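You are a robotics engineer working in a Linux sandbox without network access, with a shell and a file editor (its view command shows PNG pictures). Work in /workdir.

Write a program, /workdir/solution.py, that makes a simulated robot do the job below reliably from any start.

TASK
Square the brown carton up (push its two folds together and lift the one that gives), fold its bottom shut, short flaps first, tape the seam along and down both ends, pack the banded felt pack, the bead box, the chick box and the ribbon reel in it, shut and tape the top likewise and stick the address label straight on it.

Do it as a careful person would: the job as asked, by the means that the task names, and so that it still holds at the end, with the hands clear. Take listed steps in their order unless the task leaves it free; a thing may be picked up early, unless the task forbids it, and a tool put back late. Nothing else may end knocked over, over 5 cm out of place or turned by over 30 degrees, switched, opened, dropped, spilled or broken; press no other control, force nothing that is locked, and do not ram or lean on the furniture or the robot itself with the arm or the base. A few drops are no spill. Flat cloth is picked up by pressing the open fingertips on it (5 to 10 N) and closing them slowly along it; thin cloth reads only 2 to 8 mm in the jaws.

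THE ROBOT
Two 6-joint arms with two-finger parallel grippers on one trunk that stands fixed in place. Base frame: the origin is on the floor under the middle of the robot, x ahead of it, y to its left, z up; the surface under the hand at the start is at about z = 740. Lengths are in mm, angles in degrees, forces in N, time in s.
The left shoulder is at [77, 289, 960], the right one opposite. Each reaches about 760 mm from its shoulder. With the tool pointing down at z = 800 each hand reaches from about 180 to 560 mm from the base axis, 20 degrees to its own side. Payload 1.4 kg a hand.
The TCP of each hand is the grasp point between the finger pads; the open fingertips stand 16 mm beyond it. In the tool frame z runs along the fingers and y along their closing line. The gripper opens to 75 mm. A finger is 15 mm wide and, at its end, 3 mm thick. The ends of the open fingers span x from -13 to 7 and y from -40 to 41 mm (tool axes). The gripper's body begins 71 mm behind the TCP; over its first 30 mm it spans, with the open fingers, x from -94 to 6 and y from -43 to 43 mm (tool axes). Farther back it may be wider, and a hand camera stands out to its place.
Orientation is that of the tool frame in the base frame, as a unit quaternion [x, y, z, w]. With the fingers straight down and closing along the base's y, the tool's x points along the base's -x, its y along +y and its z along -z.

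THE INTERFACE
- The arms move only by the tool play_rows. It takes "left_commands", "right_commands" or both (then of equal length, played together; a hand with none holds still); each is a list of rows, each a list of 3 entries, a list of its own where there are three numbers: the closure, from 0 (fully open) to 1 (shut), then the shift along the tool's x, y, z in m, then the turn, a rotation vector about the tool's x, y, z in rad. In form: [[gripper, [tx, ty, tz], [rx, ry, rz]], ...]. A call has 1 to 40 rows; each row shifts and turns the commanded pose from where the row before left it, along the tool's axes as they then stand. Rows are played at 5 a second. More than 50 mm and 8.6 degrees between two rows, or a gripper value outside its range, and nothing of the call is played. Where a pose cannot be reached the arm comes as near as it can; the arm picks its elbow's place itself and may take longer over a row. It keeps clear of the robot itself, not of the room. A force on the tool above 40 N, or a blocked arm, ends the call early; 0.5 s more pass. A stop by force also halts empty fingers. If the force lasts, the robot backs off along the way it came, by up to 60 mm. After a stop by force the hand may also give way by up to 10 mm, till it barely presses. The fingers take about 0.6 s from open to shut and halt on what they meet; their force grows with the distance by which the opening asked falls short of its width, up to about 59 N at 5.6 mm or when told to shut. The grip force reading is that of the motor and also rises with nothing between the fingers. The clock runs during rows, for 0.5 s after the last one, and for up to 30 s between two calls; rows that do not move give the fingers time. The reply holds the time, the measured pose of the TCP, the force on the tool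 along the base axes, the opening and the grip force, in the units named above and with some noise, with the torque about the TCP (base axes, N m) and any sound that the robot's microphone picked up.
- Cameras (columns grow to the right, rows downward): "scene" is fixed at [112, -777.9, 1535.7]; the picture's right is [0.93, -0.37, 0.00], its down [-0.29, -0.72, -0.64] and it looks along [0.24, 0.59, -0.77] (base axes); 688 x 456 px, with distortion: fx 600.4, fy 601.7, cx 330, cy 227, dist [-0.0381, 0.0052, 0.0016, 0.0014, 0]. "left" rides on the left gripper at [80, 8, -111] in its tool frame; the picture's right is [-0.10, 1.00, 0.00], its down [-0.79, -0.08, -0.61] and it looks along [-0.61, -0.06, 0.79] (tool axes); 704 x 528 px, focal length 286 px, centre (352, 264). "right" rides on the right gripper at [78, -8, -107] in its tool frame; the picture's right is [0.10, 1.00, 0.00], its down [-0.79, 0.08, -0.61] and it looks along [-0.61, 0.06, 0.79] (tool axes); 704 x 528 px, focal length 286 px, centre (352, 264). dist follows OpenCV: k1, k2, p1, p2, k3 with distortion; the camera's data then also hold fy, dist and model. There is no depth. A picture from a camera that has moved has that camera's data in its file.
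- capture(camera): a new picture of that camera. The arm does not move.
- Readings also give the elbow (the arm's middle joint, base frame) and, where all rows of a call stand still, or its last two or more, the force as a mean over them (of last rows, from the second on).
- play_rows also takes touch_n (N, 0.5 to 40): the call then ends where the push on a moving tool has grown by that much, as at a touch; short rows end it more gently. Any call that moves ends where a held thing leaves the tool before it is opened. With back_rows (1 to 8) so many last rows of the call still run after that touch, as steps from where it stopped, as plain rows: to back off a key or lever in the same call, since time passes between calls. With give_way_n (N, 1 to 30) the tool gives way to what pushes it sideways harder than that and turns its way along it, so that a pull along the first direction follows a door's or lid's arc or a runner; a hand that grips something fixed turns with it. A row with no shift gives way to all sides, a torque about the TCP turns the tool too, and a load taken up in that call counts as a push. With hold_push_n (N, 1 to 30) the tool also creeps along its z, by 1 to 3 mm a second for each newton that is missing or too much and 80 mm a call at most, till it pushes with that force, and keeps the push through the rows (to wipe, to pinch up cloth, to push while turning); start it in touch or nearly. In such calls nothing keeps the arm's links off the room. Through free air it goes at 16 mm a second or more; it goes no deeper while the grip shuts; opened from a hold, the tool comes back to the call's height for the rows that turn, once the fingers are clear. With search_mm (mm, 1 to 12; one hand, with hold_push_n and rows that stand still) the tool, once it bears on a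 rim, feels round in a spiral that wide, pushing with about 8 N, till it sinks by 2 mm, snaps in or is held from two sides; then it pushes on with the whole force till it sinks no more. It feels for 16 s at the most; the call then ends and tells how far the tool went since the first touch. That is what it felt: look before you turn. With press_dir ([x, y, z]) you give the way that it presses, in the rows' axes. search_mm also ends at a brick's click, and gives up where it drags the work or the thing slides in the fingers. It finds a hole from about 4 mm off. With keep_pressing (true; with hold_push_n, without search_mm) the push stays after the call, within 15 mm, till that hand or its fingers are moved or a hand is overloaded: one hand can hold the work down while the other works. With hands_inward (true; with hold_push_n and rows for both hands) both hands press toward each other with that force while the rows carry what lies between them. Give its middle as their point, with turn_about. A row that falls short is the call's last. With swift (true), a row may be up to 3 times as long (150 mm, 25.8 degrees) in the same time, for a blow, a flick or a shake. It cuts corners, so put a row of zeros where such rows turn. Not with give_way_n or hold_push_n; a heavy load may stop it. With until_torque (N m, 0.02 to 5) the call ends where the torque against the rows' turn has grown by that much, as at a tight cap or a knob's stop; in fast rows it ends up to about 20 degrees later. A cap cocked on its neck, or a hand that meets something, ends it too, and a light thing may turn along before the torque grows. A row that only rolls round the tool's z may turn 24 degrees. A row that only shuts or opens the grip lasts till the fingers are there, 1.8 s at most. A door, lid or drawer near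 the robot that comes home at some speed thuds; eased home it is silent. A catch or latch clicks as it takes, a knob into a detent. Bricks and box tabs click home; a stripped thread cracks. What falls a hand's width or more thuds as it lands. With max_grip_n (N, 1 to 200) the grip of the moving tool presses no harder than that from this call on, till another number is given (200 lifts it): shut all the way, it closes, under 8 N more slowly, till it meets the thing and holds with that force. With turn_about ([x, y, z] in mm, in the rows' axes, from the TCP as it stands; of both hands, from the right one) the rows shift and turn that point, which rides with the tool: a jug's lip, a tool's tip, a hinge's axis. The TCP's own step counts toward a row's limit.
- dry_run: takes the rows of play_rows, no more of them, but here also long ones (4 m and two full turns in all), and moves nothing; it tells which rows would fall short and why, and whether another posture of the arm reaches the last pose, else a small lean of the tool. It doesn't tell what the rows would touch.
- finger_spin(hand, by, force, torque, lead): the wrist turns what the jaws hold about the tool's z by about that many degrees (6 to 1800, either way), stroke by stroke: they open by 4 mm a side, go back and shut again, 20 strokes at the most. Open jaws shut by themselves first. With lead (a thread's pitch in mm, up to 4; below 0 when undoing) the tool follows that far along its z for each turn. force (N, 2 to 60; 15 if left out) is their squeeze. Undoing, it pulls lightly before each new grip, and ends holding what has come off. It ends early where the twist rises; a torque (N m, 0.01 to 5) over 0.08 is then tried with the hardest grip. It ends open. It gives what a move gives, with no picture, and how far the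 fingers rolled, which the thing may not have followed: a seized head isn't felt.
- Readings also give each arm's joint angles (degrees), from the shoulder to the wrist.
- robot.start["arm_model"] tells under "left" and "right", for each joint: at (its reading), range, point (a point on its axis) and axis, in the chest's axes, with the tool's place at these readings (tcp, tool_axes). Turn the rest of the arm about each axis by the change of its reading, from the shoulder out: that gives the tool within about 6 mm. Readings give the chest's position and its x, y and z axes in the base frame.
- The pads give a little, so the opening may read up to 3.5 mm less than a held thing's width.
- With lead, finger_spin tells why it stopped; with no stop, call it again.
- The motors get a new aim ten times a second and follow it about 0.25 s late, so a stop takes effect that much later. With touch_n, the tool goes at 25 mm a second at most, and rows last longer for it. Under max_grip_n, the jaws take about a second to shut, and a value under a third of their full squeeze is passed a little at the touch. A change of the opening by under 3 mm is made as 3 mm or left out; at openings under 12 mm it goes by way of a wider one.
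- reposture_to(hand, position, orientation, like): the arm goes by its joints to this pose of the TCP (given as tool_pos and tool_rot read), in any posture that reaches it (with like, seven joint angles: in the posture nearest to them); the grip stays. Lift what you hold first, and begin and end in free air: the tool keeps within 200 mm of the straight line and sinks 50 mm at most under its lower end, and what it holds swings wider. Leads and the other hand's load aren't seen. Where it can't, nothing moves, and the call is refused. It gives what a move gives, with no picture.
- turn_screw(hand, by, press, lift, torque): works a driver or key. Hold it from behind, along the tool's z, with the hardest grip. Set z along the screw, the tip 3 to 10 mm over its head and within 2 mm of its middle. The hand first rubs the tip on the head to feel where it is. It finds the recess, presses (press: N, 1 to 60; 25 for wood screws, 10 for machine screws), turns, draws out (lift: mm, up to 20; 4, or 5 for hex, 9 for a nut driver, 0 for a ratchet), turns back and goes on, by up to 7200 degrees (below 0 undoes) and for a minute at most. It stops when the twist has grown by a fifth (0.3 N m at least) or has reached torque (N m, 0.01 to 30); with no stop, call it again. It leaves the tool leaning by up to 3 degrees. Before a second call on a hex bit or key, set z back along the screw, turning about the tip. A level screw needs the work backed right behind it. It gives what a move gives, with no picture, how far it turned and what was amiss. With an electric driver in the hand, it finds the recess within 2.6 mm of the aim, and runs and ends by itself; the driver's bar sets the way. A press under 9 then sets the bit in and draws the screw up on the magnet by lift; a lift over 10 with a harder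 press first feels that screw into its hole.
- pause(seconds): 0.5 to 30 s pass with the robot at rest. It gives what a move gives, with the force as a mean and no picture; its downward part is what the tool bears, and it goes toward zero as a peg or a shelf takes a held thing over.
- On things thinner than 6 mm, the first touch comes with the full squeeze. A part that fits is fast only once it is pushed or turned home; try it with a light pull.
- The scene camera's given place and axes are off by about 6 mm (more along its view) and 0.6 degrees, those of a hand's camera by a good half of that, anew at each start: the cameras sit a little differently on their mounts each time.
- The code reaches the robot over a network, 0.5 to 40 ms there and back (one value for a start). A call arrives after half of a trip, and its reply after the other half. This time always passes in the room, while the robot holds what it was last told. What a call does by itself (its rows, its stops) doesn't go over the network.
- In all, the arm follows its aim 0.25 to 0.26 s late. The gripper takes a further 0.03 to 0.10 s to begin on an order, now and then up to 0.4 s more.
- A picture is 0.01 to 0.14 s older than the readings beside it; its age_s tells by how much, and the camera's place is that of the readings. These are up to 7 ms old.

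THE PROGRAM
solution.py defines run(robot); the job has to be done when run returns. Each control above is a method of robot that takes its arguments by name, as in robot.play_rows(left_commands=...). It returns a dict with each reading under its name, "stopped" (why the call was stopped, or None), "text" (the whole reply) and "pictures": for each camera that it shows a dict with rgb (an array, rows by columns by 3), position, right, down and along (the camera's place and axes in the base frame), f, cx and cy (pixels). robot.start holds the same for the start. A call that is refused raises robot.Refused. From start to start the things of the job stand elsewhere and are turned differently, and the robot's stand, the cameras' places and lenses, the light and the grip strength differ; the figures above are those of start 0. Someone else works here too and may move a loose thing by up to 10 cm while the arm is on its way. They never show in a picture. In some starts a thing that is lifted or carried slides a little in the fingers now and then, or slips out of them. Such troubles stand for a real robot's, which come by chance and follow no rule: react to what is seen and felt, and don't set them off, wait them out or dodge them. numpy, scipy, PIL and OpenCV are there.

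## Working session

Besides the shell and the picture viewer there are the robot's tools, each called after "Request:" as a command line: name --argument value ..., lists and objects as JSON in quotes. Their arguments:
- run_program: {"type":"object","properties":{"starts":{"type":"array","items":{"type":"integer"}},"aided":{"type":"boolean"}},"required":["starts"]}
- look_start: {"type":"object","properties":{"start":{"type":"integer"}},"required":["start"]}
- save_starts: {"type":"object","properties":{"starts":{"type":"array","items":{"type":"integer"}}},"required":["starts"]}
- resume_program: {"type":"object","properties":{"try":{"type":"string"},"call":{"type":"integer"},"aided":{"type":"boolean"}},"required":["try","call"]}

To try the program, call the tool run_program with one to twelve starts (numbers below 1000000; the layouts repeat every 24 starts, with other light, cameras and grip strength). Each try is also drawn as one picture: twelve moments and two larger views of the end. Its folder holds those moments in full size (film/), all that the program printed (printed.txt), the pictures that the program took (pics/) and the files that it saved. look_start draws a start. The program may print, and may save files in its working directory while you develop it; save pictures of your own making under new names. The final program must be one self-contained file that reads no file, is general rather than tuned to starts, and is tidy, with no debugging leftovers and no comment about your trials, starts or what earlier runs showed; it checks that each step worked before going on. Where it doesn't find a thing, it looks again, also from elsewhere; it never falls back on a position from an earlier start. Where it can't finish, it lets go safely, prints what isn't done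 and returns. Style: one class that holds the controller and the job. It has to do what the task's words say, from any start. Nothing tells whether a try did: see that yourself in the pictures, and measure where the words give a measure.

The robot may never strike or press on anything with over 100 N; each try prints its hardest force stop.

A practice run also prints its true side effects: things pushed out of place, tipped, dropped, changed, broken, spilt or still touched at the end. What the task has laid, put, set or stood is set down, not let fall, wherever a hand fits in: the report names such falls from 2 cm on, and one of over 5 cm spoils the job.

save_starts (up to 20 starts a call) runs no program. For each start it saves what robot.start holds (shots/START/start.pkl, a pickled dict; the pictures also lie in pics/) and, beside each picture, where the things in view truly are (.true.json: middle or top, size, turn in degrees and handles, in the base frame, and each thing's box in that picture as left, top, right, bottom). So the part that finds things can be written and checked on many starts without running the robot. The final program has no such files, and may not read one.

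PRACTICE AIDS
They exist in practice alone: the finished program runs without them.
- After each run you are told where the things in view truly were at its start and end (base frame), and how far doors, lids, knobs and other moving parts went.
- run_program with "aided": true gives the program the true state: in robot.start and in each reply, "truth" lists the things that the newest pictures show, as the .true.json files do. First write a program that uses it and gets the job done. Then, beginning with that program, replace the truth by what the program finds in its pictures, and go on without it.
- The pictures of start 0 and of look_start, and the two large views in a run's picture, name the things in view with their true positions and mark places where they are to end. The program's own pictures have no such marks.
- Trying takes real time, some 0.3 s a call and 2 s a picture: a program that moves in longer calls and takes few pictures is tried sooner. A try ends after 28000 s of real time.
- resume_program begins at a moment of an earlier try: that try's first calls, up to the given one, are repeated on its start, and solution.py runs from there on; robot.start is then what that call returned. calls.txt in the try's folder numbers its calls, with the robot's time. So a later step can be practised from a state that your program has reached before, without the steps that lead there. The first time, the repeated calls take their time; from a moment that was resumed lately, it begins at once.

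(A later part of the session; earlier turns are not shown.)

```bash
cd /workdir; cat src/10_geometry.py src/20_carton.py
```

```text
"""Square up a flat carton, tape its bottom, pack it, tape its top and label it.

Lengths are in mm, angles in degrees and forces in N, all in the base frame.
"""
import re

import cv2
import numpy as np
from scipy.optimize import least_squares
from scipy.spatial.transform import Rotation

X, Y, Z = np.eye(3)
TABLE = 740.0
SIDE = {"left": 1, "right": -1}
OTHER = {"left": "right", "right": "left"}

# The arms: link lengths, joint ranges and joint stiffness (N m per rad).
UPPER_ARM, FOREARM, ELBOW_BEND, WRIST = 264.0, 252.2, 13.76, 73.9
WRIST_TO_TCP = np.array([44.0, 0.0, 166.4])
LOWEST = np.array([-148.0, -88.0, 31.0, -88.0, 2.0, -118.0])
HIGHEST = np.array([173.0, 118.0, 175.0, 88.0, 178.0, 118.0])
STIFFNESS = np.array([80.0, 80.0, 80.0, 10.0, 10.0, 10.0])
STROKE = 75.0
ARMS_APART = 30.0

# The hand as balls: a finger in rows of (z, x from, x to, radius), the rest as (x, y, z, radius).
FINGER_ROWS = ((14, -6, 5, 2), (4, -17, 3, 3.5), (-8, -27, 2, 5), (-22, -38, 0, 7), (-37, -56, -3, 10),
               (-56, -81, -6, 13.5))
HAND_BALLS = ([(x, y, -90, 22) for x in (-74, -44, -14) for y in (-25, 25)]
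              + [(-44, 0, z, 33) for z in (-120, -145, -166)]
              + [(x, 0, -119, 10) for x in (5, 25, 45, 62)] + [(88, 0, -119, 24)])

# The carton: half the distances between its creases, its card and its flaps.
HALF_LENGTH, HALF_WIDTH, HALF_HEIGHT, SHORT_CREASE = 110.0, 75.0, 48.0, 44.9
CARD, FLAP = 3.5, 76.0


class Trouble(Exception):
    """A step of the job can't be done."""


def vec(*values):
    return np.array(values, float)


def unit(v):
    v = np.asarray(v, float)
    return v / np.linalg.norm(v, axis=-1, keepdims=True)


def sin(deg):
    return np.sin(np.radians(deg))


def cos(deg):
    return np.cos(np.radians(deg))


def arctan(y, x):
    return np.degrees(np.arctan2(y, x))


def times(amount, direction):
    """Amounts of any shape, each along a direction."""
    return np.asarray(amount, float)[..., None] * direction


def apply(matrix, v):
    return (matrix @ np.asarray(v, float)[..., None])[..., 0]


def turn(axis, deg):
    """Rotation matrices about an axis; both arguments broadcast."""
    cross = np.cross(np.eye(3), unit(axis)[..., None, :])
    deg = np.asarray(deg, float)[..., None, None]
    return np.eye(3) + sin(deg) * cross + (1 - cos(deg)) * (cross @ cross)


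def frame(z, x):
    """Axes, as columns, with the given z and an x as near as may be to the given one."""
    z, x = np.broadcast_arrays(unit(z), np.asarray(x, float))
    x = unit(x - z * (x * z).sum(-1, keepdims=True))
    return np.stack([x, np.cross(z, x), z], -1)


def heading(deg):
    return times(cos(deg), X) + times(sin(deg), Y)


def angle_between(a, b):
    return np.degrees(np.arccos(np.clip(((a * b).sum((-1, -2)) - 1) / 2, -1, 1)))


def combinations(*choices):
    """Every combination of the choices."""
    return [a.ravel() for a in np.meshgrid(*[np.asarray(c, float) for c in choices], indexing="ij")]


def blend(knots, at):
    """Rows on the polygon through the knots, at fractional knot numbers."""
    knots = np.asarray(knots, float)
    low = np.clip(np.floor(at).astype(int), 0, max(len(knots) - 2, 0))
    share = (at - low).reshape(-1, *[1] * (knots.ndim - 1))
    return knots[low] * (1 - share) + knots[np.minimum(low + 1, len(knots) - 1)] * share


def forward(hand, q):
    """The TCP, the tool's axes, the arm's joints and the wrist link's axes, as the motors reckon them."""
    side = SIDE[hand]
    q = np.moveaxis(np.asarray(q, float), -1, 0)
    swing = turn(Z, -side * q[0])
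    points = [vec(60, 300 * side, 960) + 20 * swing[..., 0]]
    for length, lean in ((UPPER_ARM, q[1]), (FOREARM, q[1] + q[2] - ELBOW_BEND), (WRIST, q[1] + q[2] + q[3])):
        points.append(points[-1] + length * (times(sin(lean), swing[..., 0]) + times(cos(lean), Z)))
    link = swing @ turn(Y, q[1] + q[2] + q[3])
    axes = link @ turn(X, side * (90 - q[4])) @ turn(Z, -side * q[5])
    return points[-1] + axes @ WRIST_TO_TCP, axes, points, link


def inverse(hand, position, axes):
    """The joint angles for a pose of the TCP; out of reach, the elbow is straight."""
    side = SIDE[hand]
    wrist = position - axes @ WRIST_TO_TCP - vec(60, 300 * side, 960)
    swing = arctan(wrist[..., 1], wrist[..., 0])
    local = turn(Z, -swing) @ axes
    pitch = (arctan(local[..., 0, 2], local[..., 2, 2]) + 60) % 360 - 60
    yaw = np.degrees(np.arcsin(np.clip(-local[..., 1, 2], -1, 1)))
    rest = turn(X, -yaw) @ turn(Y, -pitch) @ local
    out = np.hypot(wrist[..., 0], wrist[..., 1]) - 20 - WRIST * sin(pitch)
    up = wrist[..., 2] - WRIST * cos(pitch)
    span = np.hypot(out, up)
    bend = np.degrees(np.arccos(np.clip((span ** 2 - UPPER_ARM ** 2 - FOREARM ** 2) / (2 * UPPER_ARM * FOREARM), -1, 1)))
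    lean = arctan(out, up) - arctan(FOREARM * sin(bend), UPPER_ARM + FOREARM * cos(bend))
    q = [-side * swing, lean, bend + ELBOW_BEND, pitch - lean - bend - ELBOW_BEND, 90 - side * yaw,
         -side * arctan(rest[..., 1, 0], rest[..., 0, 0])]
    return np.stack(q, -1)


def margin(q):
    """How far the joints are from the ends of their ranges."""
    return np.minimum(q - LOWEST, HIGHEST - q).min(-1)


def attitudes(step=13, most=105):
    """Tool axes spread evenly over all that point down or lean by up to the given angle."""
    ways = [times(sin(tilt), heading(np.linspace(0, 360, 1 + int(360 * sin(tilt) / step), endpoint=False))) - cos(tilt) * Z
            for tilt in np.arange(0, most, step)]
    upright = frame(np.vstack(ways), vec(0.01, 0.003, 1))
    return (upright[:, None] @ turn(Z, np.arange(0, 360, 15))).reshape(-1, 3, 3)


def hand_balls(opening):
    """Balls (x, y, z, radius) that fill the hand, in tool axes."""
    fingers = [(x, side * (opening / 2 + r), z, r) for z, first, last, r in FINGER_ROWS for side in (1, -1)
               for x in np.linspace(first, last, 2 + int((last - first) / (1.5 * r + 9)))]
    return np.array(fingers + HAND_BALLS, float)


def block_gaps(centres, blocks):
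    """The distance of each point from the nearest block; a block is (centre, axes, half size)."""
    middle, axes, half = (np.array(part, np.float32) for part in zip(*blocks))
    columns = axes.transpose(1, 2, 0).reshape(3, -1)
    local = centres.astype(np.float32) @ columns - np.einsum("mi,mij->jm", middle, axes).ravel()
    beyond = np.abs(local).reshape(*local.shape[:-1], 3, len(half)) - half.T
    outside = np.sqrt((np.maximum(beyond, 0) ** 2).sum(-2))
    return (outside + np.minimum(beyond.max(-2), 0)).min(-1)


def ball_gaps(balls, others):
    """The least distance between two sets of balls, each (centres, radii)."""
    (a, radii), (b, other_radii) = balls, others
    squares = (a * a).sum(-1)[..., :, None] + (b * b).sum(-1)[..., None, :] - 2 * a @ np.swapaxes(b, -1, -2)
    return (np.sqrt(np.maximum(squares, 0)) - radii[:, None] - other_radii).min((-1, -2))



TIP = vec(-0.5, 0, 16)
ATTITUDES = attitudes()
OUTSIDE = vec(HALF_LENGTH + CARD, HALF_WIDTH + CARD, HALF_HEIGHT)
FLAPS = {"right": (0, 1), "left": (0, -1), "far": (1, 1), "near": (1, -1)}


def upright(centre, axes):
    """The pose of a standing carton, with z up and x along its seam to the right."""
    return centre, frame(Z, axes[:, 0] * -np.sign(axes[1, 0]))


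def crease(box, name):
    """The middle of an upper flap's crease, the way out of its wall and its half length."""
    (centre, axes), (axis, sign) = box, FLAPS[name]
    out = sign * axes[:, axis]
    return (centre + out * (OUTSIDE[axis] - CARD / 2) + Z * (SHORT_CREASE, HALF_HEIGHT)[axis], out,
            (HALF_WIDTH, HALF_LENGTH)[axis])


def on_flap(box, name, deg, radius, along=0.0, off=CARD / 2):
    """A point on the outside of an upper flap that is folded in by an angle, and the flap's normal."""
    middle, out, _ = crease(box, name)
    normal = cos(deg) * out + sin(deg) * Z
    return middle + radius * (cos(deg) * Z - sin(deg) * out) + off * normal + along * np.cross(Z, out), normal


def open_carton(box, folds):
    """Blocks for the walls of a standing carton and for those upper flaps whose angles are given."""
    blocks = []
    for name in FLAPS:
        middle, out, half = crease(box, name)
        blocks.append((vec(*middle[:2], (middle[2] + TABLE) / 2), frame(Z, out), vec(CARD / 2, half, (middle[2] - TABLE) / 2)))
        if name in folds:
            point, normal = on_flap(box, name, folds[name], FLAP / 2, off=0)
            blocks.append((point, frame(unit(point - middle), normal), vec(CARD / 2, half, FLAP / 2)))
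    return blocks


def whole_carton(box, ends):
    """One block round a carton whose flaps stand out by so much at its two ends."""
    (centre, axes), (below, above) = box, ends
    return centre + axes[:, 2] * (above - below) / 2, axes, OUTSIDE + Z * (above + below) / 2


def tube(box, hinge):
    """Blocks for a carton with all flaps out, without the long bottom flap at the hinge."""
    (centre, axes), reach = box, HALF_HEIGHT + FLAP
    walls = [(side * (OUTSIDE[0] - CARD / 2) * X, vec(CARD / 2, HALF_WIDTH, reach)) for side in (1, -1)]
    walls += [(-hinge[1] * Y, vec(HALF_LENGTH, CARD / 2, reach)), (FLAP / 2 * Z, OUTSIDE + FLAP / 2 * Z)]
    return [(centre + axes @ middle, axes, half) for middle, half in walls]


def lowest_point(block):
    return block[0][2] - np.abs(block[1][2]) @ block[2]


def press_knot(point, normal, force, blocks, axes=ATTITUDES):
    """A knot at which the shut fingertips push on a face; they hold best with their ends or narrow sides."""
    local = apply(np.swapaxes(axes, -1, -2), normal)
    dislike = (1 + local[..., 2]) / 2 + 4 * np.maximum(np.abs(local[..., 1]) - 0.3, 0)
    return dict(place=point + times(np.abs(local) @ vec(7.5, 3, 0), normal), axes=axes, force=-force * normal,
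                blocks=blocks, dislike=np.where(local[..., 2] > 0.15, np.inf, dislike))


def hook_knot(box, name, deg, radius, force, blocks, opening, along=0.0, rise=0.0):
    """A knot at which the jaws straddle a flap's edge and the outer finger's pad pushes the flap."""
    point, normal = on_flap(box, name, deg, radius, along)
    out = crease(box, name)[1]
    tilt, lean, swivel, side = combinations(range(-40, 51, 8), range(-60, 61, 10), (-20, -10, 0, 10, 20), (1, -1))
    across = np.cross(Z, out)
    fingers = times(cos(lean), -times(cos(tilt), Z) - times(sin(tilt), out)) + times(sin(lean), across)
    axes = frame(fingers, times(side, across)) @ turn(Z, swivel)
    inward = axes[:, :, 1] * -np.sign(axes[:, :, 1] @ out)[:, None]
    local = apply(np.swapaxes(axes, 1, 2), normal)
    place = point + rise * Z + inward * opening / 2 + times(7.5 * np.abs(local[:, 0]), normal)
    slant = tilt + max(deg, 0)
    dislike = (swivel / 20) ** 2 + (lean / 60) ** 2 + (np.maximum(slant - 100, 0) / 25) ** 2
    return dict(place=place, axes=axes, force=-force * normal, blocks=blocks,
                dislike=np.where((slant >= 0) & (slant < 145), dislike, np.inf))


def fold_knot(box, name, deg, radius, force, blocks):
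    """A knot at which the shut fingertips push a flap from above, where the arm is stiffest."""
    axes = ATTITUDES[ATTITUDES[:, 2, 2] < -cos(55)]
    knot = press_knot(*on_flap(box, name, deg, radius), force, blocks, axes)
    return {**knot, "dislike": 5 * (1 + axes[:, 2, 2])}
```

```bash
cd /workdir; cat src/30_control.py src/50_turn.py
```

```text
class Packer:
    """The controller of both arms, and the job."""

    def __init__(self, robot):
        self.robot = robot
        self.reading = robot.start
        self.random = np.random.default_rng(0)
        self.joint_error = {hand: np.zeros(6) for hand in SIDE}
        self.base_error = {hand: np.zeros(3) for hand in SIDE}
        self.mount_error = {hand: np.zeros(6) for hand in SIDE}
        self.aim = {hand: self.angles(hand) for hand in SIDE}
        self.sag = {hand: np.zeros(6) for hand in SIDE}
        self.opening = {hand: STROKE for hand in SIDE}
        self.holding = {hand: False for hand in SIDE}
        self.load = {hand: np.zeros((0, 4)) for hand in SIDE}
        self.blocks = {"table": (vec(500, 0, TABLE - 100), np.eye(3), vec(900, 1200, 100)),
                       "stand": (vec(-20, 0, 600), np.eye(3), vec(150, 400, 295))}

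    # ------------------------------------------------------------------ kinematics

    def angles(self, hand):
        """The arm's joint angles as they read now."""
        axes = Rotation.from_quat(self.reading[hand + "_tool_rot"]).as_matrix()
        fine = inverse(hand, np.array(self.reading[hand + "_tool_pos"], float), axes)
        coarse = np.delete(np.array(self.reading[hand + "_joint angles"], float), 2)
        return fine if np.abs(fine - coarse).max() < 1 else coarse

    def pose(self, hand, q=None, point=(0, 0, 0)):
        """Where a point of the tool truly is, and the tool's axes, at these joint readings or now."""
        q = self.angles(hand) if q is None else q
        position, axes = forward(hand, q + self.joint_error[hand])[:2]
        return position + self.base_error[hand] + apply(axes, point), axes

    def solve(self, hand, place, axes, point=(0, 0, 0)):
        """Joint readings that bring a point of the tool to a place."""
        position = place - apply(axes, point) - self.base_error[hand]
        return inverse(hand, position, np.broadcast_to(axes, position.shape + (3,))) - self.joint_error[hand]

    def jacobian(self, hand, q, point):
        """The point's motion (m) for a radian of each joint, one joint a row."""
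        position, axes, (shoulder, elbow, wrist, neck), link = forward(hand, q + self.joint_error[hand])
        place, side, across = position + apply(axes, point), SIDE[hand], link[..., 1]
        joints = ((-side * Z, vec(60, 300 * side, 0)), (across, shoulder), (across, elbow), (across, wrist),
                  (-side * link[..., 0], neck), (-side * axes[..., 2], neck))
        return np.stack([np.cross(axis, place - origin) for axis, origin in joints], -2) / 1000

    def loaded(self, hand, q, force, point):
        """The aim at which the soft arm stands at q while the point pushes with the force."""
        return q + np.degrees(apply(self.jacobian(hand, q, point), force) / STIFFNESS)

    def push(self, hand, point):
        """The force with which a point of the tool pushes, from how far the joints have given way."""
        q = self.angles(hand)
        weight = 1 / vec(6, 6, 6, 1, 1, 1)
        torque = STIFFNESS * np.radians(self.aim[hand] - self.sag[hand] - q)
        return np.linalg.lstsq(weight[:, None] * self.jacobian(hand, q, point), weight * torque, rcond=None)[0]

    # ------------------------------------------------------------------ planning

    def balls(self, hand, q, opening=None):
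        """Centres and radii of the balls that fill the hand, its load and the arm."""
        position, axes, (shoulder, elbow, wrist, neck), link = forward(hand, q + self.joint_error[hand])
        local = np.vstack([hand_balls(self.opening[hand] if opening is None else opening), self.load[hand]])
        arm = [neck + link @ vec(-60, 0, 0), neck + link @ vec(-55, 0, -45), wrist]
        arm += [wrist + (elbow - wrist) * share for share in (0.2, 0.4, 0.6, 0.8, 1)]
        arm += [elbow + (shoulder - elbow) * share for share in (0.25, 0.5)]
        centres = np.concatenate([position[..., None, :] + local[:, :3] @ np.swapaxes(axes, -1, -2),
                                  np.stack(arm, -2)], -2)
        return centres + self.base_error[hand], np.r_[local[:, 3], 42, 32, 42, [38] * 5, 40, 40]

    def clearance(self, hand, q, blocks, opening=None, touching=False):
        """The least gap to the blocks; if the fingertips touch, a smaller gap counts as much near them."""
        centres, radii = self.balls(hand, q, opening)
        gaps = block_gaps(centres, blocks) - radii
        if touching:
            behind = 16 - hand_balls(0)[:, 2]
            fingers = gaps[..., :len(behind)]
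            fingers[...] = np.where(behind < 5, 25, fingers * np.maximum(50 / behind, 1))
        return gaps.min(-1)

    def arms_gap(self, hand, q, other_q, opening=None, other_opening=None):
        return ball_gaps(self.balls(hand, q, opening), self.balls(OTHER[hand], other_q, other_opening))

    def surroundings(self, *without):
        return [block for name, block in self.blocks.items() if not name.startswith(without)]

    def plan(self, hand, knots, point, opening, beside=None, rigid=False, touching=False):
        """The best way through knots, each of which offers many poses for a point of the tool.

        A knot is a dict of place, axes, blocks and, if need be, force and dislike. A rigid way takes the same one
        of the poses at every knot. The other arm stands at beside, or goes through it knot by knot.
        """
        found = []
        for knot in knots:
            q = self.solve(hand, knot["place"], knot["axes"], point).reshape(-1, 6)
            room = np.minimum(margin(q), margin(self.loaded(hand, q, knot.get("force", 0 * Z), point)))
            found.append((q, np.where(room > 1.5, np.maximum(14 - room, 0) ** 2 / 25 + knot.get("dislike", 0), np.inf)))
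        able = np.isfinite(sum(cost for _, cost in found)) if rigid else True
        total, trail = None, []
        for number, (knot, (q, cost)) in enumerate(zip(knots, found)):
            index = np.flatnonzero(able & np.isfinite(cost))
            gap = self.clearance(hand, q[index], knot["blocks"], opening, touching)
            index, cost = index[gap > 0], (cost[index] + np.maximum(22 - gap, 0) ** 3 / 700)[gap > 0]
            if beside is not None:
                other = beside["q"][number] if isinstance(beside, dict) else beside
                gap = self.arms_gap(hand, q[index], other, opening, beside["opening"] if isinstance(beside, dict) else None)
                index, cost = index[gap > ARMS_APART], (cost + np.maximum(55 - gap, 0) ** 2 / 150)[gap > ARMS_APART]
            if not len(index):
                return None
            before = np.zeros(len(index), int)
            if total is not None:
                last, last_q = trail[-1][:2]
                a, b = q[index], last_q
                step = ((a * a).sum(1)[:, None] + (b * b).sum(1) - 2 * a @ b.T) / 300
                step = np.where(index[:, None] == last, step, np.inf if rigid else step + step ** 2 / 8 + 0.3) + total
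                before, cost = step.argmin(1), cost + step.min(1)
            total = cost
            trail.append((index, q[index], before))
            if rigid:
                able = np.isin(np.arange(len(q)), index)
        choice, indices, way = total.argmin(), [], []
        for index, q, before in trail[::-1]:
            indices, way, choice = [index[choice]] + indices, [q[choice]] + way, before[choice]
        force = np.array([knot.get("force", 0 * Z) for knot in knots])
        return dict(q=np.array(way), aims=self.loaded(hand, np.array(way), force, point), index=indices[0],
                    cost=total.min(), opening=opening)

    def plan_one(self, hand, what, knots, point, opening, **manner):
        way = self.plan(hand, knots, point, opening, self.angles(OTHER[hand]), **manner)
        if way is None:
            raise Trouble(f"the {hand} hand finds no way to {what}")
        return way

    def plan_both(self, what, tasks):
        """Ways for both hands that keep clear of each other; a task holds the arguments of plan."""
        pairs = []
        for hand in SIDE:
            first = self.plan(hand, **tasks[hand])
            second = first and self.plan(OTHER[hand], beside=first, **tasks[OTHER[hand]])
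            if second:
                pairs.append({hand: first, OTHER[hand]: second})
        if not pairs:
            raise Trouble(f"the hands find no way to {what}")
        return min(pairs, key=lambda pair: sum(way["cost"] for way in pair.values()))

    def route(self, hand, goal, other_q, blocks, opening):
        """Knots of a way through free air from the arm's aim to the goal, or None."""
        start = self.angles(hand)
        other = self.balls(OTHER[hand], other_q)
        share = np.linspace(0, 1, 8, endpoint=False)[:, None]

        def gaps(q):
            balls = self.balls(hand, q, opening)
            return np.minimum((block_gaps(balls[0], blocks) - balls[1]).min(-1), ball_gaps(balls, other) - ARMS_APART + 15)

        def rate(vias):
            knots = np.concatenate([np.broadcast_to(start, (len(vias), 1, 6)), vias,
                                    np.broadcast_to(goal, (len(vias), 1, 6))], 1)
            legs = np.diff(knots, axis=1)
            q = (knots[:, :-1, None] + legs[:, :, None] * share).reshape(len(vias), -1, 6)
            length = np.linalg.norm(legs * vec(2, 2, 1.5, 1, 1, 0.7), axis=-1)
            gap = gaps(q)
            crowding = (np.maximum(35 - gap, 0) ** 2 * np.repeat(length + 3, len(share), 1)).sum(1) / 1500
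            return length.sum(1) + crowding + 30 * np.maximum(least - gap.min(1), 0)

        least = min(12, gaps(np.array([start, goal])).min() - 2)
        straight = start + (goal - start) * np.linspace(0, 1, 5)[1:-1, None]
        if gaps(start + (goal - start) * np.linspace(0, 1, 40)[:, None]).min() > min(30, least + 1.5):
            if least < 12 or rate(straight[None])[0] < 1.2 * np.linalg.norm((goal - start) * vec(2, 2, 1.5, 1, 1, 0.7)):
                return np.array([goal])
        for attempt in range(4):
            vias, cost = straight, np.inf
            for spread in (22 + 10 * attempt, 20, 14, 14, 9, 9, 6, 6, 4, 3):
                noise = self.random.normal(size=(40, 3, 6)) * 0.6 + self.random.normal(size=(40, 1, 6)) * 0.8
                noise *= self.random.random((40, 3, 1)) * (self.random.random((40, 1, 6)) < 0.7)
                trials = np.clip(vias + spread * noise, LOWEST + vec(4, 4, 4, 4, 6, 4), HIGHEST - vec(4, 4, 4, 4, 6, 4))
                costs = rate(trials)
                if costs.min() < cost:
                    vias, cost = trials[costs.argmin()], costs.min()
            knots = np.vstack([start, vias, goal])
            if gaps(blend(knots, np.linspace(0, 4, 120))).min() > least - 2:
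                return knots[1:]
        return None

    # ------------------------------------------------------------------ moving

    def call(self, name, **arguments):
        reply = getattr(self.robot, name)(**arguments)
        self.reading = {**self.reading, **reply}
        return reply

    def play(self, ways, openings=None, mm=10.0, deg=3.0, **manner):
        """Take the arms' aims through knots, knot by knot together; tells whether they got through."""
        for hand in ways:
            self.opening[hand] = (openings or {}).get(hand, self.opening[hand])
        knots = {hand: np.vstack([self.aim[hand], way]) for hand, way in ways.items()}
        count = max(len(way) for way in knots.values()) - 1
        fine = np.linspace(0, count, 24 * count + 1)
        effort = np.full(len(fine) - 1, 1e-4)
        for hand, way in knots.items():
            q = blend(way, fine * (len(way) - 1) / count)
            position, axes = forward(hand, q)[:2]
            effort = np.max([effort, np.linalg.norm(np.diff(position, axis=0), axis=1) / mm,
                             angle_between(axes[1:], axes[:-1]) / deg, np.abs(np.diff(q, axis=0)).max(1) / 10], 0)
        effort = np.r_[0, np.cumsum(effort)]
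        steps = np.interp(np.linspace(0, effort[-1], int(np.ceil(effort[-1])) + 1), effort, fine)
        first = 0
        while first < len(steps) - 1:
            commands, ends = {}, {}
            for hand, way in knots.items():
                q = np.vstack([self.aim[hand], blend(way, steps[first + 1:first + 41] * (len(way) - 1) / count)])
                commands[hand + "_commands"], ends[hand] = self.rows(hand, q), q[-1]
            reading = self.call("play_rows", **commands, **manner)
            if not reading["stopped"] and not any("out of reach" in key for key in reading):
                self.aim.update(ends)
                first += 40
                continue
            self.aim.update({hand: self.angles(hand) for hand in ways})
            if "left the tool" not in (reading["stopped"] or "") or any(self.holding[hand] for hand in ways):
                return False
            first += int(re.search(r"row (\d+)", reading["stopped"]).group(1)) - 1
        return True

    def rows(self, hand, q):
        """Rows of play_rows that lead through these joint angles; steps that are too long are split."""
        position, axes = forward(hand, q)[:2]
        back = np.swapaxes(axes[:-1], 1, 2)
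        shifts = apply(back, np.diff(position, axis=0)) / 1000
        turns = Rotation.from_matrix(back @ axes[1:]).as_rotvec()
        closure = float(1 - self.opening[hand] / STROKE)
        return [[closure, s.tolist(), t.tolist()] for s, t in zip(shifts, turns)]

    def jaws(self, hand, opening, **manner):
        """Open or shut the jaws and tell how wide they stand."""
        self.opening[hand] = opening
        row = [float(1 - opening / STROKE), [0, 0, 0], [0, 0, 0]]
        return self.call("play_rows", **{hand + "_commands": [row] * 2}, **manner)[hand + "_grip_width"]

    def travel(self, goals, openings=None, blocks=None, mm=40.0, deg=7.5):
        """Take one arm or both through free air to new joint angles."""
        blocks = blocks or self.surroundings()
        openings = {hand: (openings or {}).get(hand, self.opening[hand]) for hand in goals}
        widest = {hand: max(openings[hand], self.opening[hand]) for hand in goals}
        for order in (list(goals), list(goals)[::-1])[:len(goals)]:
            places, ways = {hand: self.angles(hand) for hand in SIDE}, {}
            for hand in order:
                ways[hand] = self.route(hand, goals[hand], places[OTHER[hand]], blocks, widest[hand])
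                places[hand] = goals[hand]
            if all(way is not None for way in ways.values()):
                break
        else:
            raise Trouble("there is no free way for the arms")
        moves = [{hand: way} for hand, way in ways.items()]
        if len(ways) == 2:
            both = [blend(np.vstack([self.aim[hand], ways[hand]]), np.linspace(0, len(ways[hand]), 40)) for hand in SIDE]
            if self.arms_gap("left", *both, widest["left"], widest["right"]).min() > ARMS_APART:
                moves = [ways]
        for move in moves:
            if not self.play(move, openings, mm, deg):
                raise Trouble("an arm was stopped on its way")

    def arrive(self, ways, blocks=None):
        """Travel to the first knots of planned ways and learn how far the arms sag there."""
        self.travel({hand: way["q"][0] + self.sag[hand] for hand, way in ways.items()},
                    {hand: way["opening"] for hand, way in ways.items()}, blocks)
        for hand in ways:
            self.sag[hand] += 0.7 * (self.aim[hand] - self.angles(hand) - self.sag[hand])

    def follow(self, ways, knots, mm=8.0, deg=3.0):
        """Go through some knots of planned ways, with their forces."""
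        aims = {hand: np.clip(way["aims"][knots] + self.sag[hand], LOWEST + 0.3, HIGHEST - 0.3) for hand, way in ways.items()}
        if not self.play(aims, mm=mm, deg=deg):
            raise Trouble("an arm was stopped at its work")

    def track(self, ways, knots, gain=0.8, most=14.0, mm=8.0):
        """Follow planned ways knot by knot, making up for forces that differ from the planned ones."""
        trim = {hand: np.zeros(6) for hand in ways}
        for number in knots:
            self.follow({hand: {"aims": way["aims"] + trim[hand]} for hand, way in ways.items()}, [number], mm)
            for hand, way in ways.items():
                if np.linalg.norm(self.push(hand, TIP)) < most:
                    trim[hand] += gain * (way["q"][number] - self.angles(hand))
            yield number

    # ------------------------------------------------------------------ turning the carton

    def flight(self, start, goal, roll, ends):
        """Poses (share of the way, centre, axes) in which the carton goes clear of the table, rolling about its length."""
        (centre, axes), (end_centre, end_axes) = start, goal
        along = axes[:, 0] * -np.sign(axes[1, 0])
        swing = Rotation.from_matrix(end_axes @ (turn(along, roll) @ axes).T).as_rotvec()
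        path = [(share, centre + (end_centre - centre) * share,
                 Rotation.from_rotvec(swing * share).as_matrix() @ turn(along, roll * share) @ axes)
                for share in np.linspace(0, 1, 3 + int(abs(roll) / 18))]
        lifts = [TABLE + 20 - lowest_point(whole_carton(box, ends)) for _, *box in path]
        return [(share, c + Z * lift, a) for lift, (share, c, a) in zip(lifts, path)]

    def plan_stand(self, hand, start, goal, bend=25.0):
        """A way on which one hand takes the lying carton by its upper bottom flap and stands it up.

        The hand comes from above, so the jaws first bend the flap up; the carton follows as it is lifted.
        """
        centre, axes = start
        hinge = vec(0, np.sign(axes[2, 1]) * (OUTSIDE[1] - CARD / 2), -HALF_HEIGHT)
        tilted = turn(np.cross(Z, axes[:, 2]), bend) @ axes
        taken = centre + axes @ hinge - tilted @ hinge, tilted
        slant, side, along = combinations(range(-72, 73, 6), (1, -1), (-30, -15, 0, 15, 30))
        fingers = times(cos(slant), Z) + times(sin(slant), X)
        grip = frame(fingers, times(side, np.cross(Y, fingers)))
        point = hinge - (FLAP - 16) * Z + times(along, X)
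        steps = ([(taken[0] + rise * Z, tilted, back, start) for rise, back in ((-18, 60), (-18, 0), (6, 0))]
                 + [(c, a, 0, (c, a)) for _, c, a in self.flight(taken, goal, bend - 90, (FLAP, FLAP))]
                 + [(goal[0] - 3 * Z, goal[1], 0, goal), (*goal, 50, goal)])
        knots = [dict(place=c + apply(a, point - back * fingers), axes=a @ grip, dislike=np.abs(along) / 60,
                      blocks=self.surroundings() + tube(box, hinge)) for c, a, back, box in steps]
        return self.plan(hand, knots, 0 * Z, 64, self.angles(OTHER[hand]), rigid=True)

    def plan_carry(self, start, goal, roll, ends, squeeze=8.0):
        """Ways on which the hands lift the carton by its end walls, roll it about its length and set it down.

        The left hand's open fingertips turn it; the right hand's shut ones are the bearing opposite.
        """
        steps = ([(0, *start, gap, force, 0) for gap, force in ((28, 0), (3, 0), (0, squeeze))]
                 + [(*pose, 0, squeeze, 0.5) for pose in self.flight(start, goal, roll, ends)]
                 + [(1, goal[0] - 2 * Z, goal[1], 0, squeeze, 0)] + [(1, *goal, gap, 0, 0) for gap in (3, 28)])
        inward = -np.sign(start[1][1, 0]) * X
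        spin, first, last = combinations(range(0, 360, 10), (-20, -8, 4, 15), (-20, -8, 4, 15))
        knots = {hand: [] for hand in SIDE}
        for share, c, a, gap, force, weight in steps:
            blocks, normal = self.surroundings() + [whole_carton((c, a), ends)], a @ inward
            pitch, up = first + (last - first) * share, times(cos(spin), Y) + times(sin(spin), Z)
            driver = a @ frame(times(cos(pitch), inward) + times(sin(pitch), up), up)
            for hand, choice in (("left", driver), ("right", ATTITUDES)):
                out = -SIDE[hand] * normal
                knot = press_knot(c + out * (OUTSIDE[0] + gap), out, force, blocks, choice)
                knots[hand].append({**knot, "force": knot["force"] + weight * Z})
        return self.plan_both("turn the carton", {
            "left": dict(knots=knots["left"], point=TIP, opening=60, rigid=True, touching=True),
            "right": dict(knots=knots["right"], point=TIP, opening=0, touching=True)})
```

```bash
cd /workdir; cat dev.py x3.py x4.py; cat solution.py
```

```text
"dev layer: truth, logging, resume"
import sys,os,glob,pickle,builtins,time,traceback
exec(compile(''.join(open(f).read() for f in sorted(glob.glob('/workdir/src/*.py'))),'/workdir/core.py','exec'))
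open('/workdir/core.py','w').write(''.join(open(f).read() for f in sorted(glob.glob('/workdir/src/*.py'))))
A=vec
INRUN='/runs/' in os.getcwd(); _log=open('log.txt','w') if INRUN else sys.stdout
def print(*a,**k): builtins.print(*a,**k,file=_log,flush=True)
def f0(v): return '['+' '.join('%.0f'%x for x in np.ravel(v))+']'
def f1(v): return '['+' '.join('%.1f'%x for x in np.ravel(v))+']'
def f2(v): return '['+' '.join('%.2f'%x for x in np.ravel(v))+']'
CAL0={'left':(A(-0.52,0.84,-0.10,0.68,0.69,1.11),A(-2.13,-2.05,5.12),A(-0.30,-0.34,6.84,0.12,-0.18,-0.04)),'right':(A(0.65,0.14,0.44,-0.97,2.31,0.85),A(3.71,2.62,-2.31),A(11.12,1.28,-12.51,-0.02,-0.42,-0.07))}
CAL1={'left':(A(-1.39,0.88,0,-1.26,-0.17,-0.90),A(-13.17,-8.39,0.87),A(-3.61,-3.27,-2.15,-0.24,0.17,0.02)),'right':(A(-0.08,-0.75,0.52,-5.53,0.48,0.76),A(-21.67,1.47,-0.17),A(-4.33,0.26,6.04,-0.08,-0.05,0.06))}
def load_state(run,call):
    return pickle.load(open(glob.glob('/workdir/runs/%03d_*/state/%d.pk'%(run,call))[0],'rb'))
class Mock:
    "kinematic stand-in for the robot"
    class Refused(Exception): pass
    def __init__(s,start): s.start=start; s.r=dict(start); s.P=None
    def play_rows(s,**kw):
        r={k:v for k,v in s.r.items() if 'reach' not in k}; r['stopped']=None
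        for h in SIDE:
            for i,(g,t,w) in enumerate(kw.get(h+'_commands',[])):
                assert np.linalg.norm(t)<=.05 and np.linalg.norm(w)<=.1501,(t,w)
                p,R=s.P[h]; p=p+R@A(*t)*1000; R=R@Rotation.from_rotvec(w).as_matrix(); q=inverse(h,p,R)
                if (q<LOWEST-A(0,0,17,0,0,0)).any() or (q>HIGHEST).any(): r[h+' hand out of reach']=(i,f0(p),f0(q)); break
                s.P[h]=(p,R); r[h+'_joint angles']=list(np.insert(q,2,0)); r[h+'_grip_width']=75*(1-g); r[h+'_tool_pos']=p; r[h+'_tool_rot']=Rotation.from_matrix(R).as_quat()
        r['t']+=.5+.2*max(len(kw.get(h+'_commands',[])) for h in SIDE); s.r=r; return r
    def pause(s,seconds): return s.r
    def capture(s,camera): return dict(s.r,pictures={camera:pickle.load(open('/workdir/shots/1/start.pkl','rb'))['pictures'][camera]})
class Dev(Packer):
    def __init__(s,robot,cal=None,at=None):
        "at=(run,call): resume"
        if robot is None:
            if isinstance(at,tuple): st=load_state(*at); robot=Mock(st['reading'])
            else:
                import json; r=pickle.load(open('/workdir/shots/%d/start.pkl'%(at or 1),'rb')); r['truth']=[t for j in glob.glob('/workdir/shots/%d/pics/*.true.json'%(at or 1)) for t in json.load(open(j))['things']]; robot=Mock(r)
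        super().__init__(robot); s.T={}; s.calls=0; s.mem={}; s.verbose=True
        if isinstance(at,tuple):
            try: s.__dict__.update(load_state(*at))
            except IndexError:
                print('no state'); s.calls=at[1]
                for h in SIDE: s.opening[h]=s.reading[h+'_grip_width']
            s.reading=robot.start
        for h,c in (cal or {}).items(): s.joint_error[h],s.base_error[h],s.mount_error[h]=c
        if isinstance(robot,Mock): robot.P={h:forward(h,s.aim[h])[:2] for h in SIDE}
        s.note(); s.dirty=False
    def note(s):
        t=s.reading.get('truth') or []; s.T.update({x['name']:x for x in t}); s.fresh={x['name'] for x in t}
    def save(s):
        if INRUN and s.dirty:
            os.makedirs('state',exist_ok=True); d={k:v for k,v in s.__dict__.items() if k not in('robot','verbose','plan')}; d['reading']={k:v for k,v in s.reading.items() if k!='pictures'}
            if 'after' in d: d['aim']={**d['aim'],**d.pop('after')}
            pickle.dump(d,open('state/%d.pk'%s.calls,'wb')); s.dirty=False
    def call(s,name,**kw):
        r=super().call(name,**kw); s.calls+=1; s.note(); s.dirty=True
        extra={k:v for k,v in r.items() if not k.startswith(('left_','right_','chest','left joints','right joints','stopped')) and k not in('t','taken','text','truth','pictures','arm_model')}
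        if r.get('stopped') or extra: print('  !!',s.calls,(r.get('stopped') or '')[:200],extra)
        if name!='play_rows': s.save()
        return r
    def play(s,*a,**k):
        ok=super().play(*a,**k); s.save(); return ok
    def jaws(s,*a,**k):
        w=super().jaws(*a,**k); s.save(); return w
    def say(s,*a): print('%3d %5.1f'%(s.calls,s.reading['t']),*a)
    def snap(s,cam,name=None):
        pic=s.call('capture',camera=cam)['pictures'][cam]; s.save()
        if name and INRUN: cv2.imwrite(name+'.png',pic['rgb'][...,::-1]); pickle.dump(dict(pic=pic,q={h:s.angles(h) for h in SIDE},truth=s.reading.get('truth')),open(name+'.pkl','wb'))
        return pic
    def flaps(s):
        return ' '.join('%s:%.0f'%(''.join(w[0] for w in n.split()[2:]),t['now']) for n,t in sorted(s.T.items()) if n in s.fresh and 'now' in t and abs(t['now'])>0.6 and 'back wall' not in n and 'left wall' not in n)
    def true_box(s):
        T=s.T; th=[T[k]['now'] for k in('brown carton left wall','brown carton right wall') if k in s.fresh]; th=th[0] if th else 90
        ct,st=cos(th),sin(th); M=[];W=[]
        wall={'front':A(-75*ct,75*st+1.75,0),'back':A(75*ct,-75*st-1.75,0),'left':A(-110-1.75*st,-1.75*ct,0),'right':A(110+1.75*st,1.75*ct,0)}
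        for k,p in wall.items():
            nm='brown carton' if k=='front' else 'brown carton %s wall'%k
            if nm in s.fresh: M.append(p); W.append(T[nm]['centre'])
            for end,sg in(('top',1),('bottom',-1)):
                nm='brown carton %s %s flap'%(k,end)
                if nm in s.fresh: M.append(p+Z*sg*(48 if k in('front','back') else 44.9)); W.append(T[nm]['pivot'])
        if len(M)<3: return np.zeros(3),np.eye(3)
        M,W=np.array(M),np.array(W,float); R=Rotation.align_vectors(W-W.mean(0),M-M.mean(0))[0].as_matrix()
        return W.mean(0)-R@M.mean(0),R
    def show(s,name=None,cam='scene'):
        if name is not None: s.snap(cam,name)
        c,B=s.true_box(); s.say('BOX',f0(c),'az%.0f'%(arctan(B[1,0],B[0,0])%180),'' if abs(B[2,2])>.9995 else 'x'+f2(B[:,0])+'z'+f2(B[:,2]),s.flaps()); return c,B
    def true_things(s):
        for n,t in s.T.items():
            if 'size' in t and 'centre' in t and 'carton' not in n and 'label' not in n: s.blocks[n]=(A(*t['centre']),turn(Z,t['yaw']),A(*t['size'])/2)
        if 'address label' in s.T:
            t=s.T['address label']; R=turn(Z,t['yaw']); s.blocks['feeder']=(A(*t['centre'][:2],778)+R@A(0,15,0),R,A(60,72,40))
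def guarded(f):
    def run(robot):
        try: f(robot)
        except Exception: print(traceback.format_exc()[-900:])
    return run
from dev import *
def rep(g,W):
    for h,w in W.items():
        R=g.pose(h,w['q'])[1]; print('  ',h,'cost %.1f'%w['cost'],'margin %.0f'%margin(w['aims']).min(),'z',f2(R[0,:,2]),f2(R[-1,:,2]),'x',f2(R[0,:,0]),f2(R[-1,:,0]),'steps',f0(angle_between(R[1:],R[:-1])))
def errs(g,W,k): return ' '.join(f0(g.pose(h,None,TIP)[0]-g.pose(h,W[h]['q'][k],TIP)[0])+f1(g.push(h,TIP)) for h in W)
def stand(x,y,az,z=864): return A(x,y,z),frame(Z,-heading(az))
def carry(g,start,goal,roll,ends,fine=True):
    t=time.time(); W=g.plan_carry(start,goal,roll,ends); rep(g,W); print('plan %.1f s'%(time.time()-t))
    g.arrive(W,g.surroundings()+[whole_carton(start,ends)]); n=len(W['left']['q'])
    for ks in ([[1,2]]+[[k] for k in range(3,n-2)]+[[n-2,n-1]] if fine else [list(range(1,n))]):
        g.follow(W,ks,mm=10,deg=3.5); c,B=g.true_box(); print(*[f0(B.T@(g.pose(h,None,TIP)[0]-c)) for h in SIDE],errs(g,W,ks[-1]),end=''); g.show()
def why(g,hand,knots,point,opening,beside=None,touching=False,rigid=False):
    "which knots have no pose, and the best margins"
    able=True
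    for i,k in enumerate(knots):
        q=g.solve(hand,k['place'],k['axes'],point).reshape(-1,6); room=np.minimum(margin(q),margin(g.loaded(hand,q,k.get('force',0*Z),point))); room=np.where(np.isfinite(k.get('dislike',0)+room),room,-99)
        ok=room>1.5; gap=np.full(len(q),-99.); ag=gap.copy()
        if ok.any():
            gap[ok]=g.clearance(hand,q[ok],k['blocks'],opening,touching)
            if beside is not None: ag[ok]=g.arms_gap(hand,q[ok],beside['q'][i] if isinstance(beside,dict) else beside,opening)
        fin=(gap>0)&((ag>ARMS_APART) if beside is not None else True); able=able&fin if rigid else fin
        print('   knot',i,'reach',ok.sum(),'free',(gap>0).sum(),'apart',fin.sum(),'rigid',able.sum(),'margin %.0f gap %.0f arms %.0f'%(room.max(),gap.max(),ag[gap>0].max() if (gap>0).any() else -99),f0(q[room.argmax()]))
def explain(g):
    "make plan print why it fails"
    old=g.plan
    def plan(hand,knots,point,opening,beside=None,rigid=False,touching=False):
        w=old(hand,knots,point,opening,beside,rigid,touching)
        if w is None: print(' no way',hand); why(g,hand,knots,point,opening,beside,touching,rigid)
        return w
    g.plan=plan
def fold(g,box,names,steps,others,mock=False,fine=True,watch=30,w=30,along={},back=True):
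    "steps: (deg, r, force, rise)"
    K={h:[hook_knot(box,names[h],d,r,f,g.surroundings()+open_carton(box,others),w,along.get(h,0),up) for d,r,f,up in steps] for h in names}
    t=time.time(); W=g.plan_both('fold',{h:dict(knots=K[h],point=TIP,opening=w,touching=True) for h in SIDE}) if len(names)==2 else {h:g.plan_one(h,'fold',K[h],TIP,w,touching=True) for h in names}
    W={h:W[h] for h in SIDE if h in W}; rep(g,W); print('plan %.1f s'%(time.time()-t))
    g.arrive(W,g.surroundings()+open_carton(box,{**{n:0 for n in FLAPS},**others})); n=len(steps)
    for ks in ([[k] for k in range(1,n)] if fine else [list(range(1,n))]):
        g.follow(W,ks); k=ks[-1]; print(steps[k][0],errs(g,W,k),end=''); c,B=g.show()
        if not mock and (np.linalg.norm(c-box[0])>watch or abs(B[:,0]@box[1][:,1])>.25): return False
    return True
SHORT={'left':'left','right':'right'}; LONG={'left':'far','right':'near'}
def press(g,box,names,steps,others,mock=False,watch=30,w=0):
    "steps: (deg, r, force)"
    K={h:[fold_knot(box,names[h],d,r,f,g.surroundings()+open_carton(box,{**others,**{n:max(d,0) for n in names.values()}})) for d,r,f in steps] for h in names}
    t=time.time(); W=g.plan_both('fold',{h:dict(knots=K[h],point=TIP,opening=w,touching=True) for h in SIDE})
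    W={h:W[h] for h in SIDE if h in W}; rep(g,W); print('plan %.1f s'%(time.time()-t))
    g.arrive(W,g.surroundings()+open_carton(box,{**{n:0 for n in FLAPS},**others})); n=len(steps)
    for k in g.track(W,range(1,n)):
        print(steps[k][0],errs(g,W,k),end=''); c,B=g.show()
        if not mock and (np.linalg.norm(c-box[0])>watch or abs(B[:,0]@box[1][:,1])>.25): return None
    return W
from x3 import *
def gun_balls():
    b=[(0,0,w,12) for w in(-14,0,14)]+[(-102+39*cos(a),58+39*sin(a),w,14) for a in range(0,360,30) for w in(-12,12)]
    b+=[(u,32,0,16) for u in(-175,-210,-245,-280)]+[(u,v,-26,3) for u,v in((-25,0),(-55,3),(-90,5),(-125,12),(-160,15),(-25,25),(-160,70))]
    return np.array(b,float)
def true_gun(g):
    t=g.T['red tape gun']; G=turn(Z,t['yaw']); return A(*t['centre'])+G@A(141.5,-49.5,0),G
def settle(g,hand,q,mm=12,deg=4,n=2):
    for i in range(n):
        g.play({hand:[q+g.sag[hand]]},mm=mm,deg=deg); g.sag[hand]=g.sag[hand]+.8*(q-g.angles(hand))
def turn_gun(g,o,G,deg,ug=-235,beta=10):
    H=frame(A(sin(beta),0,-cos(beta)),-X); P=A(ug,32,-2); R=G@H; p=o+G@P; c=o+G@A(-102,58,0)
    q=g.solve('right',p+times([70,0],Z),R); print('margins',margin(q))
    g.arrive({'right':dict(q=q,opening=48)}); settle(g,'right',q[1])
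    g.say('at gun',f1(g.pose('right')[0]-p),g.jaws('right',0))
    T=turn(Z,np.linspace(0,deg,6)); q=g.solve('right',c+apply(T,p-c)+times([4,6,6,6,6,0],Z),T@R); print('margins',margin(q))
    g.play({'right':q+g.sag['right']},mm=12,deg=4); g.jaws('right',48)
    g.play({'right':[g.solve('right',c+T[-1]@(p-c)+70*Z,T[-1]@R)]},mm=20)
    o2,G2=c+T[-1]@(o-c),T[-1]@G; t=true_gun(g); print('gun err',f1(t[0]-o2),f2(t[1][:,0]),f2(G2[:,0]),'red tape gun' in g.fresh); return t
def take_gun(g,o,G,beta=15,ug=-178):
    H=frame(A(sin(beta),0,-cos(beta)),X); P=A(ug,32,-7); R=G@H; p=o+G@P
    g.blocks['red tape gun']=(o+G@A(-141.5,49.5,0),G,A(154,62,29))
    q=g.solve('right',p+times([70,0],Z),R); print('gun margins',margin(q))
    g.arrive({'right':dict(q=q,opening=44)}); settle(g,'right',q[1])
    g.say('at gun',f1(g.pose('right')[0]-p),g.jaws('right',0)); g.blocks.pop('red tape gun',None); o,G=true_gun(g)
    p1,R1=g.pose('right'); g.mem['gun']=(R1.T@(o-p1),R1.T@G); g.holding['right']=True
    b=gun_balls(); g.load['right']=np.column_stack([g.mem['gun'][0]+b[:,:3]@g.mem['gun'][1].T,b[:,3]])
    g.play({'right':[g.solve('right',p+Z*h,R) for h in(40,90)]},mm=12); gun_rep(g,'lifted')
def gun_rep(g,tag,box=None):
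    o,H=g.mem['gun']; p,R=g.pose('right',None,o); t=g.T['red tape gun']; G=R@H
    d=G.T@(A(*t['centre'])-p)-A(-141.5,49.5,0)
    if box is None: g.say(tag,'roller',f0(p),'u',f2(G[:,0]),'w%.1f'%g.reading['right_grip_width'],'slip',f0(d) if 'red tape gun' in g.fresh else '?')
    else:
        c,B=upright(*g.true_box()); B=B*A(-1,-1,1); Gb=B.T@G
        g.say(tag,'roller',f0(B.T@(p-c)),'tau%.0f'%arctan(Gb[0,0],-Gb[2,0]),'w',f2(Gb[:,2]),'F',f1(B.T@(g.push('right',o))),'slip',f0(d) if 'red tape gun' in g.fresh else '?','box',f0(c-box[0]),'%.0f'%arctan(B[1,0],B[0,0]),g.flaps())
def gun_q(g,P,G,F=None):
    o,H=g.mem['gun']; q=g.solve('right',P,G@H.T,o)
    if np.min(margin(q))<0: print('  !! gun IK',f0(q))
    return q if F is None else g.loaded('right',q,F,o)
def gunG(D,tau):
    u=times(sin(tau),D)-times(cos(tau),Z); v=-times(cos(tau),D)-times(sin(tau),Z); return np.stack([u,v,np.cross(u,v)],-1)
def look(g,hand,target,dist=260,name=None,dirs=None,blocks=None):
    cam=A(80,0,-111); view=apply(ATTITUDES,unit(A(-.12,0,1)))
    w=g.plan_one(hand,'look',[dict(place=target-dist*view,axes=ATTITUDES,blocks=blocks or g.surroundings(),dislike=0 if dirs is None else 30*(1-view@unit(dirs)))],cam,g.opening[hand])
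    g.travel({hand:w['q'][0]},blocks=blocks); return g.snap(hand,name)
def hold_knots(g,box,along,steps,w=60):
    c,B=box; tilt,lean,side,sw=combinations(range(-50,51,10),(0,),(1,-1),(-20,0,20))
    z=-times(cos(tilt),Z)+times(sin(tilt),B[:,0]); R=frame(z,times(side,B[:,0])); R=turn(Z,sw)@R
    return [dict(place=c+B[:,0]*along+Z*(HALF_HEIGHT+CARD/2+h)+times(7.5*np.abs(R[:,2,0]),Z),axes=R,force=-f*Z,blocks=g.surroundings('carton')+[whole_carton(box,(FLAP,0))],dislike=(tilt/40)**2+(sw/20)**2) for h,f in steps]
class Roller:
    def __init__(s,g,box):
        s.g=g; s.box=box; c,B=box; s.D=-B[:,0]; s.B=B*A(-1,-1,1); s.F=0*Z; s.off=0*Z; s.o,H=g.mem['gun']; s.com=s.o+H@A(-120,60,-10)
    def q(s,p,t): return gun_q(s.g,s.box[0]+s.B@p,gunG(s.D,t))
    def aim(s,p,t,F):
        g=s.g; q=s.q(p,t); return g.loaded('right',q,s.B@F,s.o)+g.loaded('right',q,3.3*Z,s.com)-q
    def where(s): return s.B.T@(s.g.pose('right',None,s.o)[0]-s.box[0])
    def go(s,x,z,t,n=None,N=0,gain=.8,mm=6,add=0*Z,learn=True):
        "n: into the surface"
        g=s.g; p=A(x,0,z)+s.off; F=s.F+add
        if n is not None: F=F+n*(N-F@n)
        g.play({'right':[s.aim(p,t,F)]},mm=mm); e=p-s.where()
        J=g.jacobian('right',g.angles('right'),s.o)@s.B; C=1000*J.T@(J/STIFFNESS[:,None]); true=F+np.linalg.solve(C,e)
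        s.F=F+gain*(true-F)
        if n is not None and learn: s.off=s.off-n*(e@n)
        gun_rep(g,'%4d %3d'%(x,z),s.box); print('         true',f1(true),'off',f0(s.off),'gap %.0f'%g.arms_gap('left',g.angles('left'),g.angles('right')))
import sys; sys.path.insert(0,'/workdir')
from x4 import *
@guarded
def run(robot):
    g=Dev(robot,CAL1,at=(65,129)); g.true_things(); explain(g); mock=robot is None; g.blocks.pop('red tape gun')
    box=upright(*g.show()); c,B=box; r=Roller(g,box); r.off=A(2,0,0)
    path=[(90,62,-52),(125.5,50,-52),(125.5,-5,-52),(125.5,-5,-20)]
    for along,side in((0,0),(30,0),(0,45),(30,45),(-20,45)):
        bl=g.surroundings('carton')+[whole_carton(box,(FLAP,2))]
        K=[press_knot(c+B@A(along,side,50),Z,14,bl,ATTITUDES[ATTITUDES[:,2,2]<-.6]) for p in path]
        W={'left':g.plan('left',K,TIP,0,dict(q=[r.q(A(s,0,z),t) for s,z,t in path],opening=22),rigid=True,touching=True)}
        if W['left']: rep(g,W); print(along,side,[int(g.arms_gap('left',W['left']['q'][0],r.q(A(s,0,z),t))) for s,z,t in path],f0(W['left']['q'][0]))
    print([f0(r.q(A(s,0,z),t)) for s,z,t in path])
```

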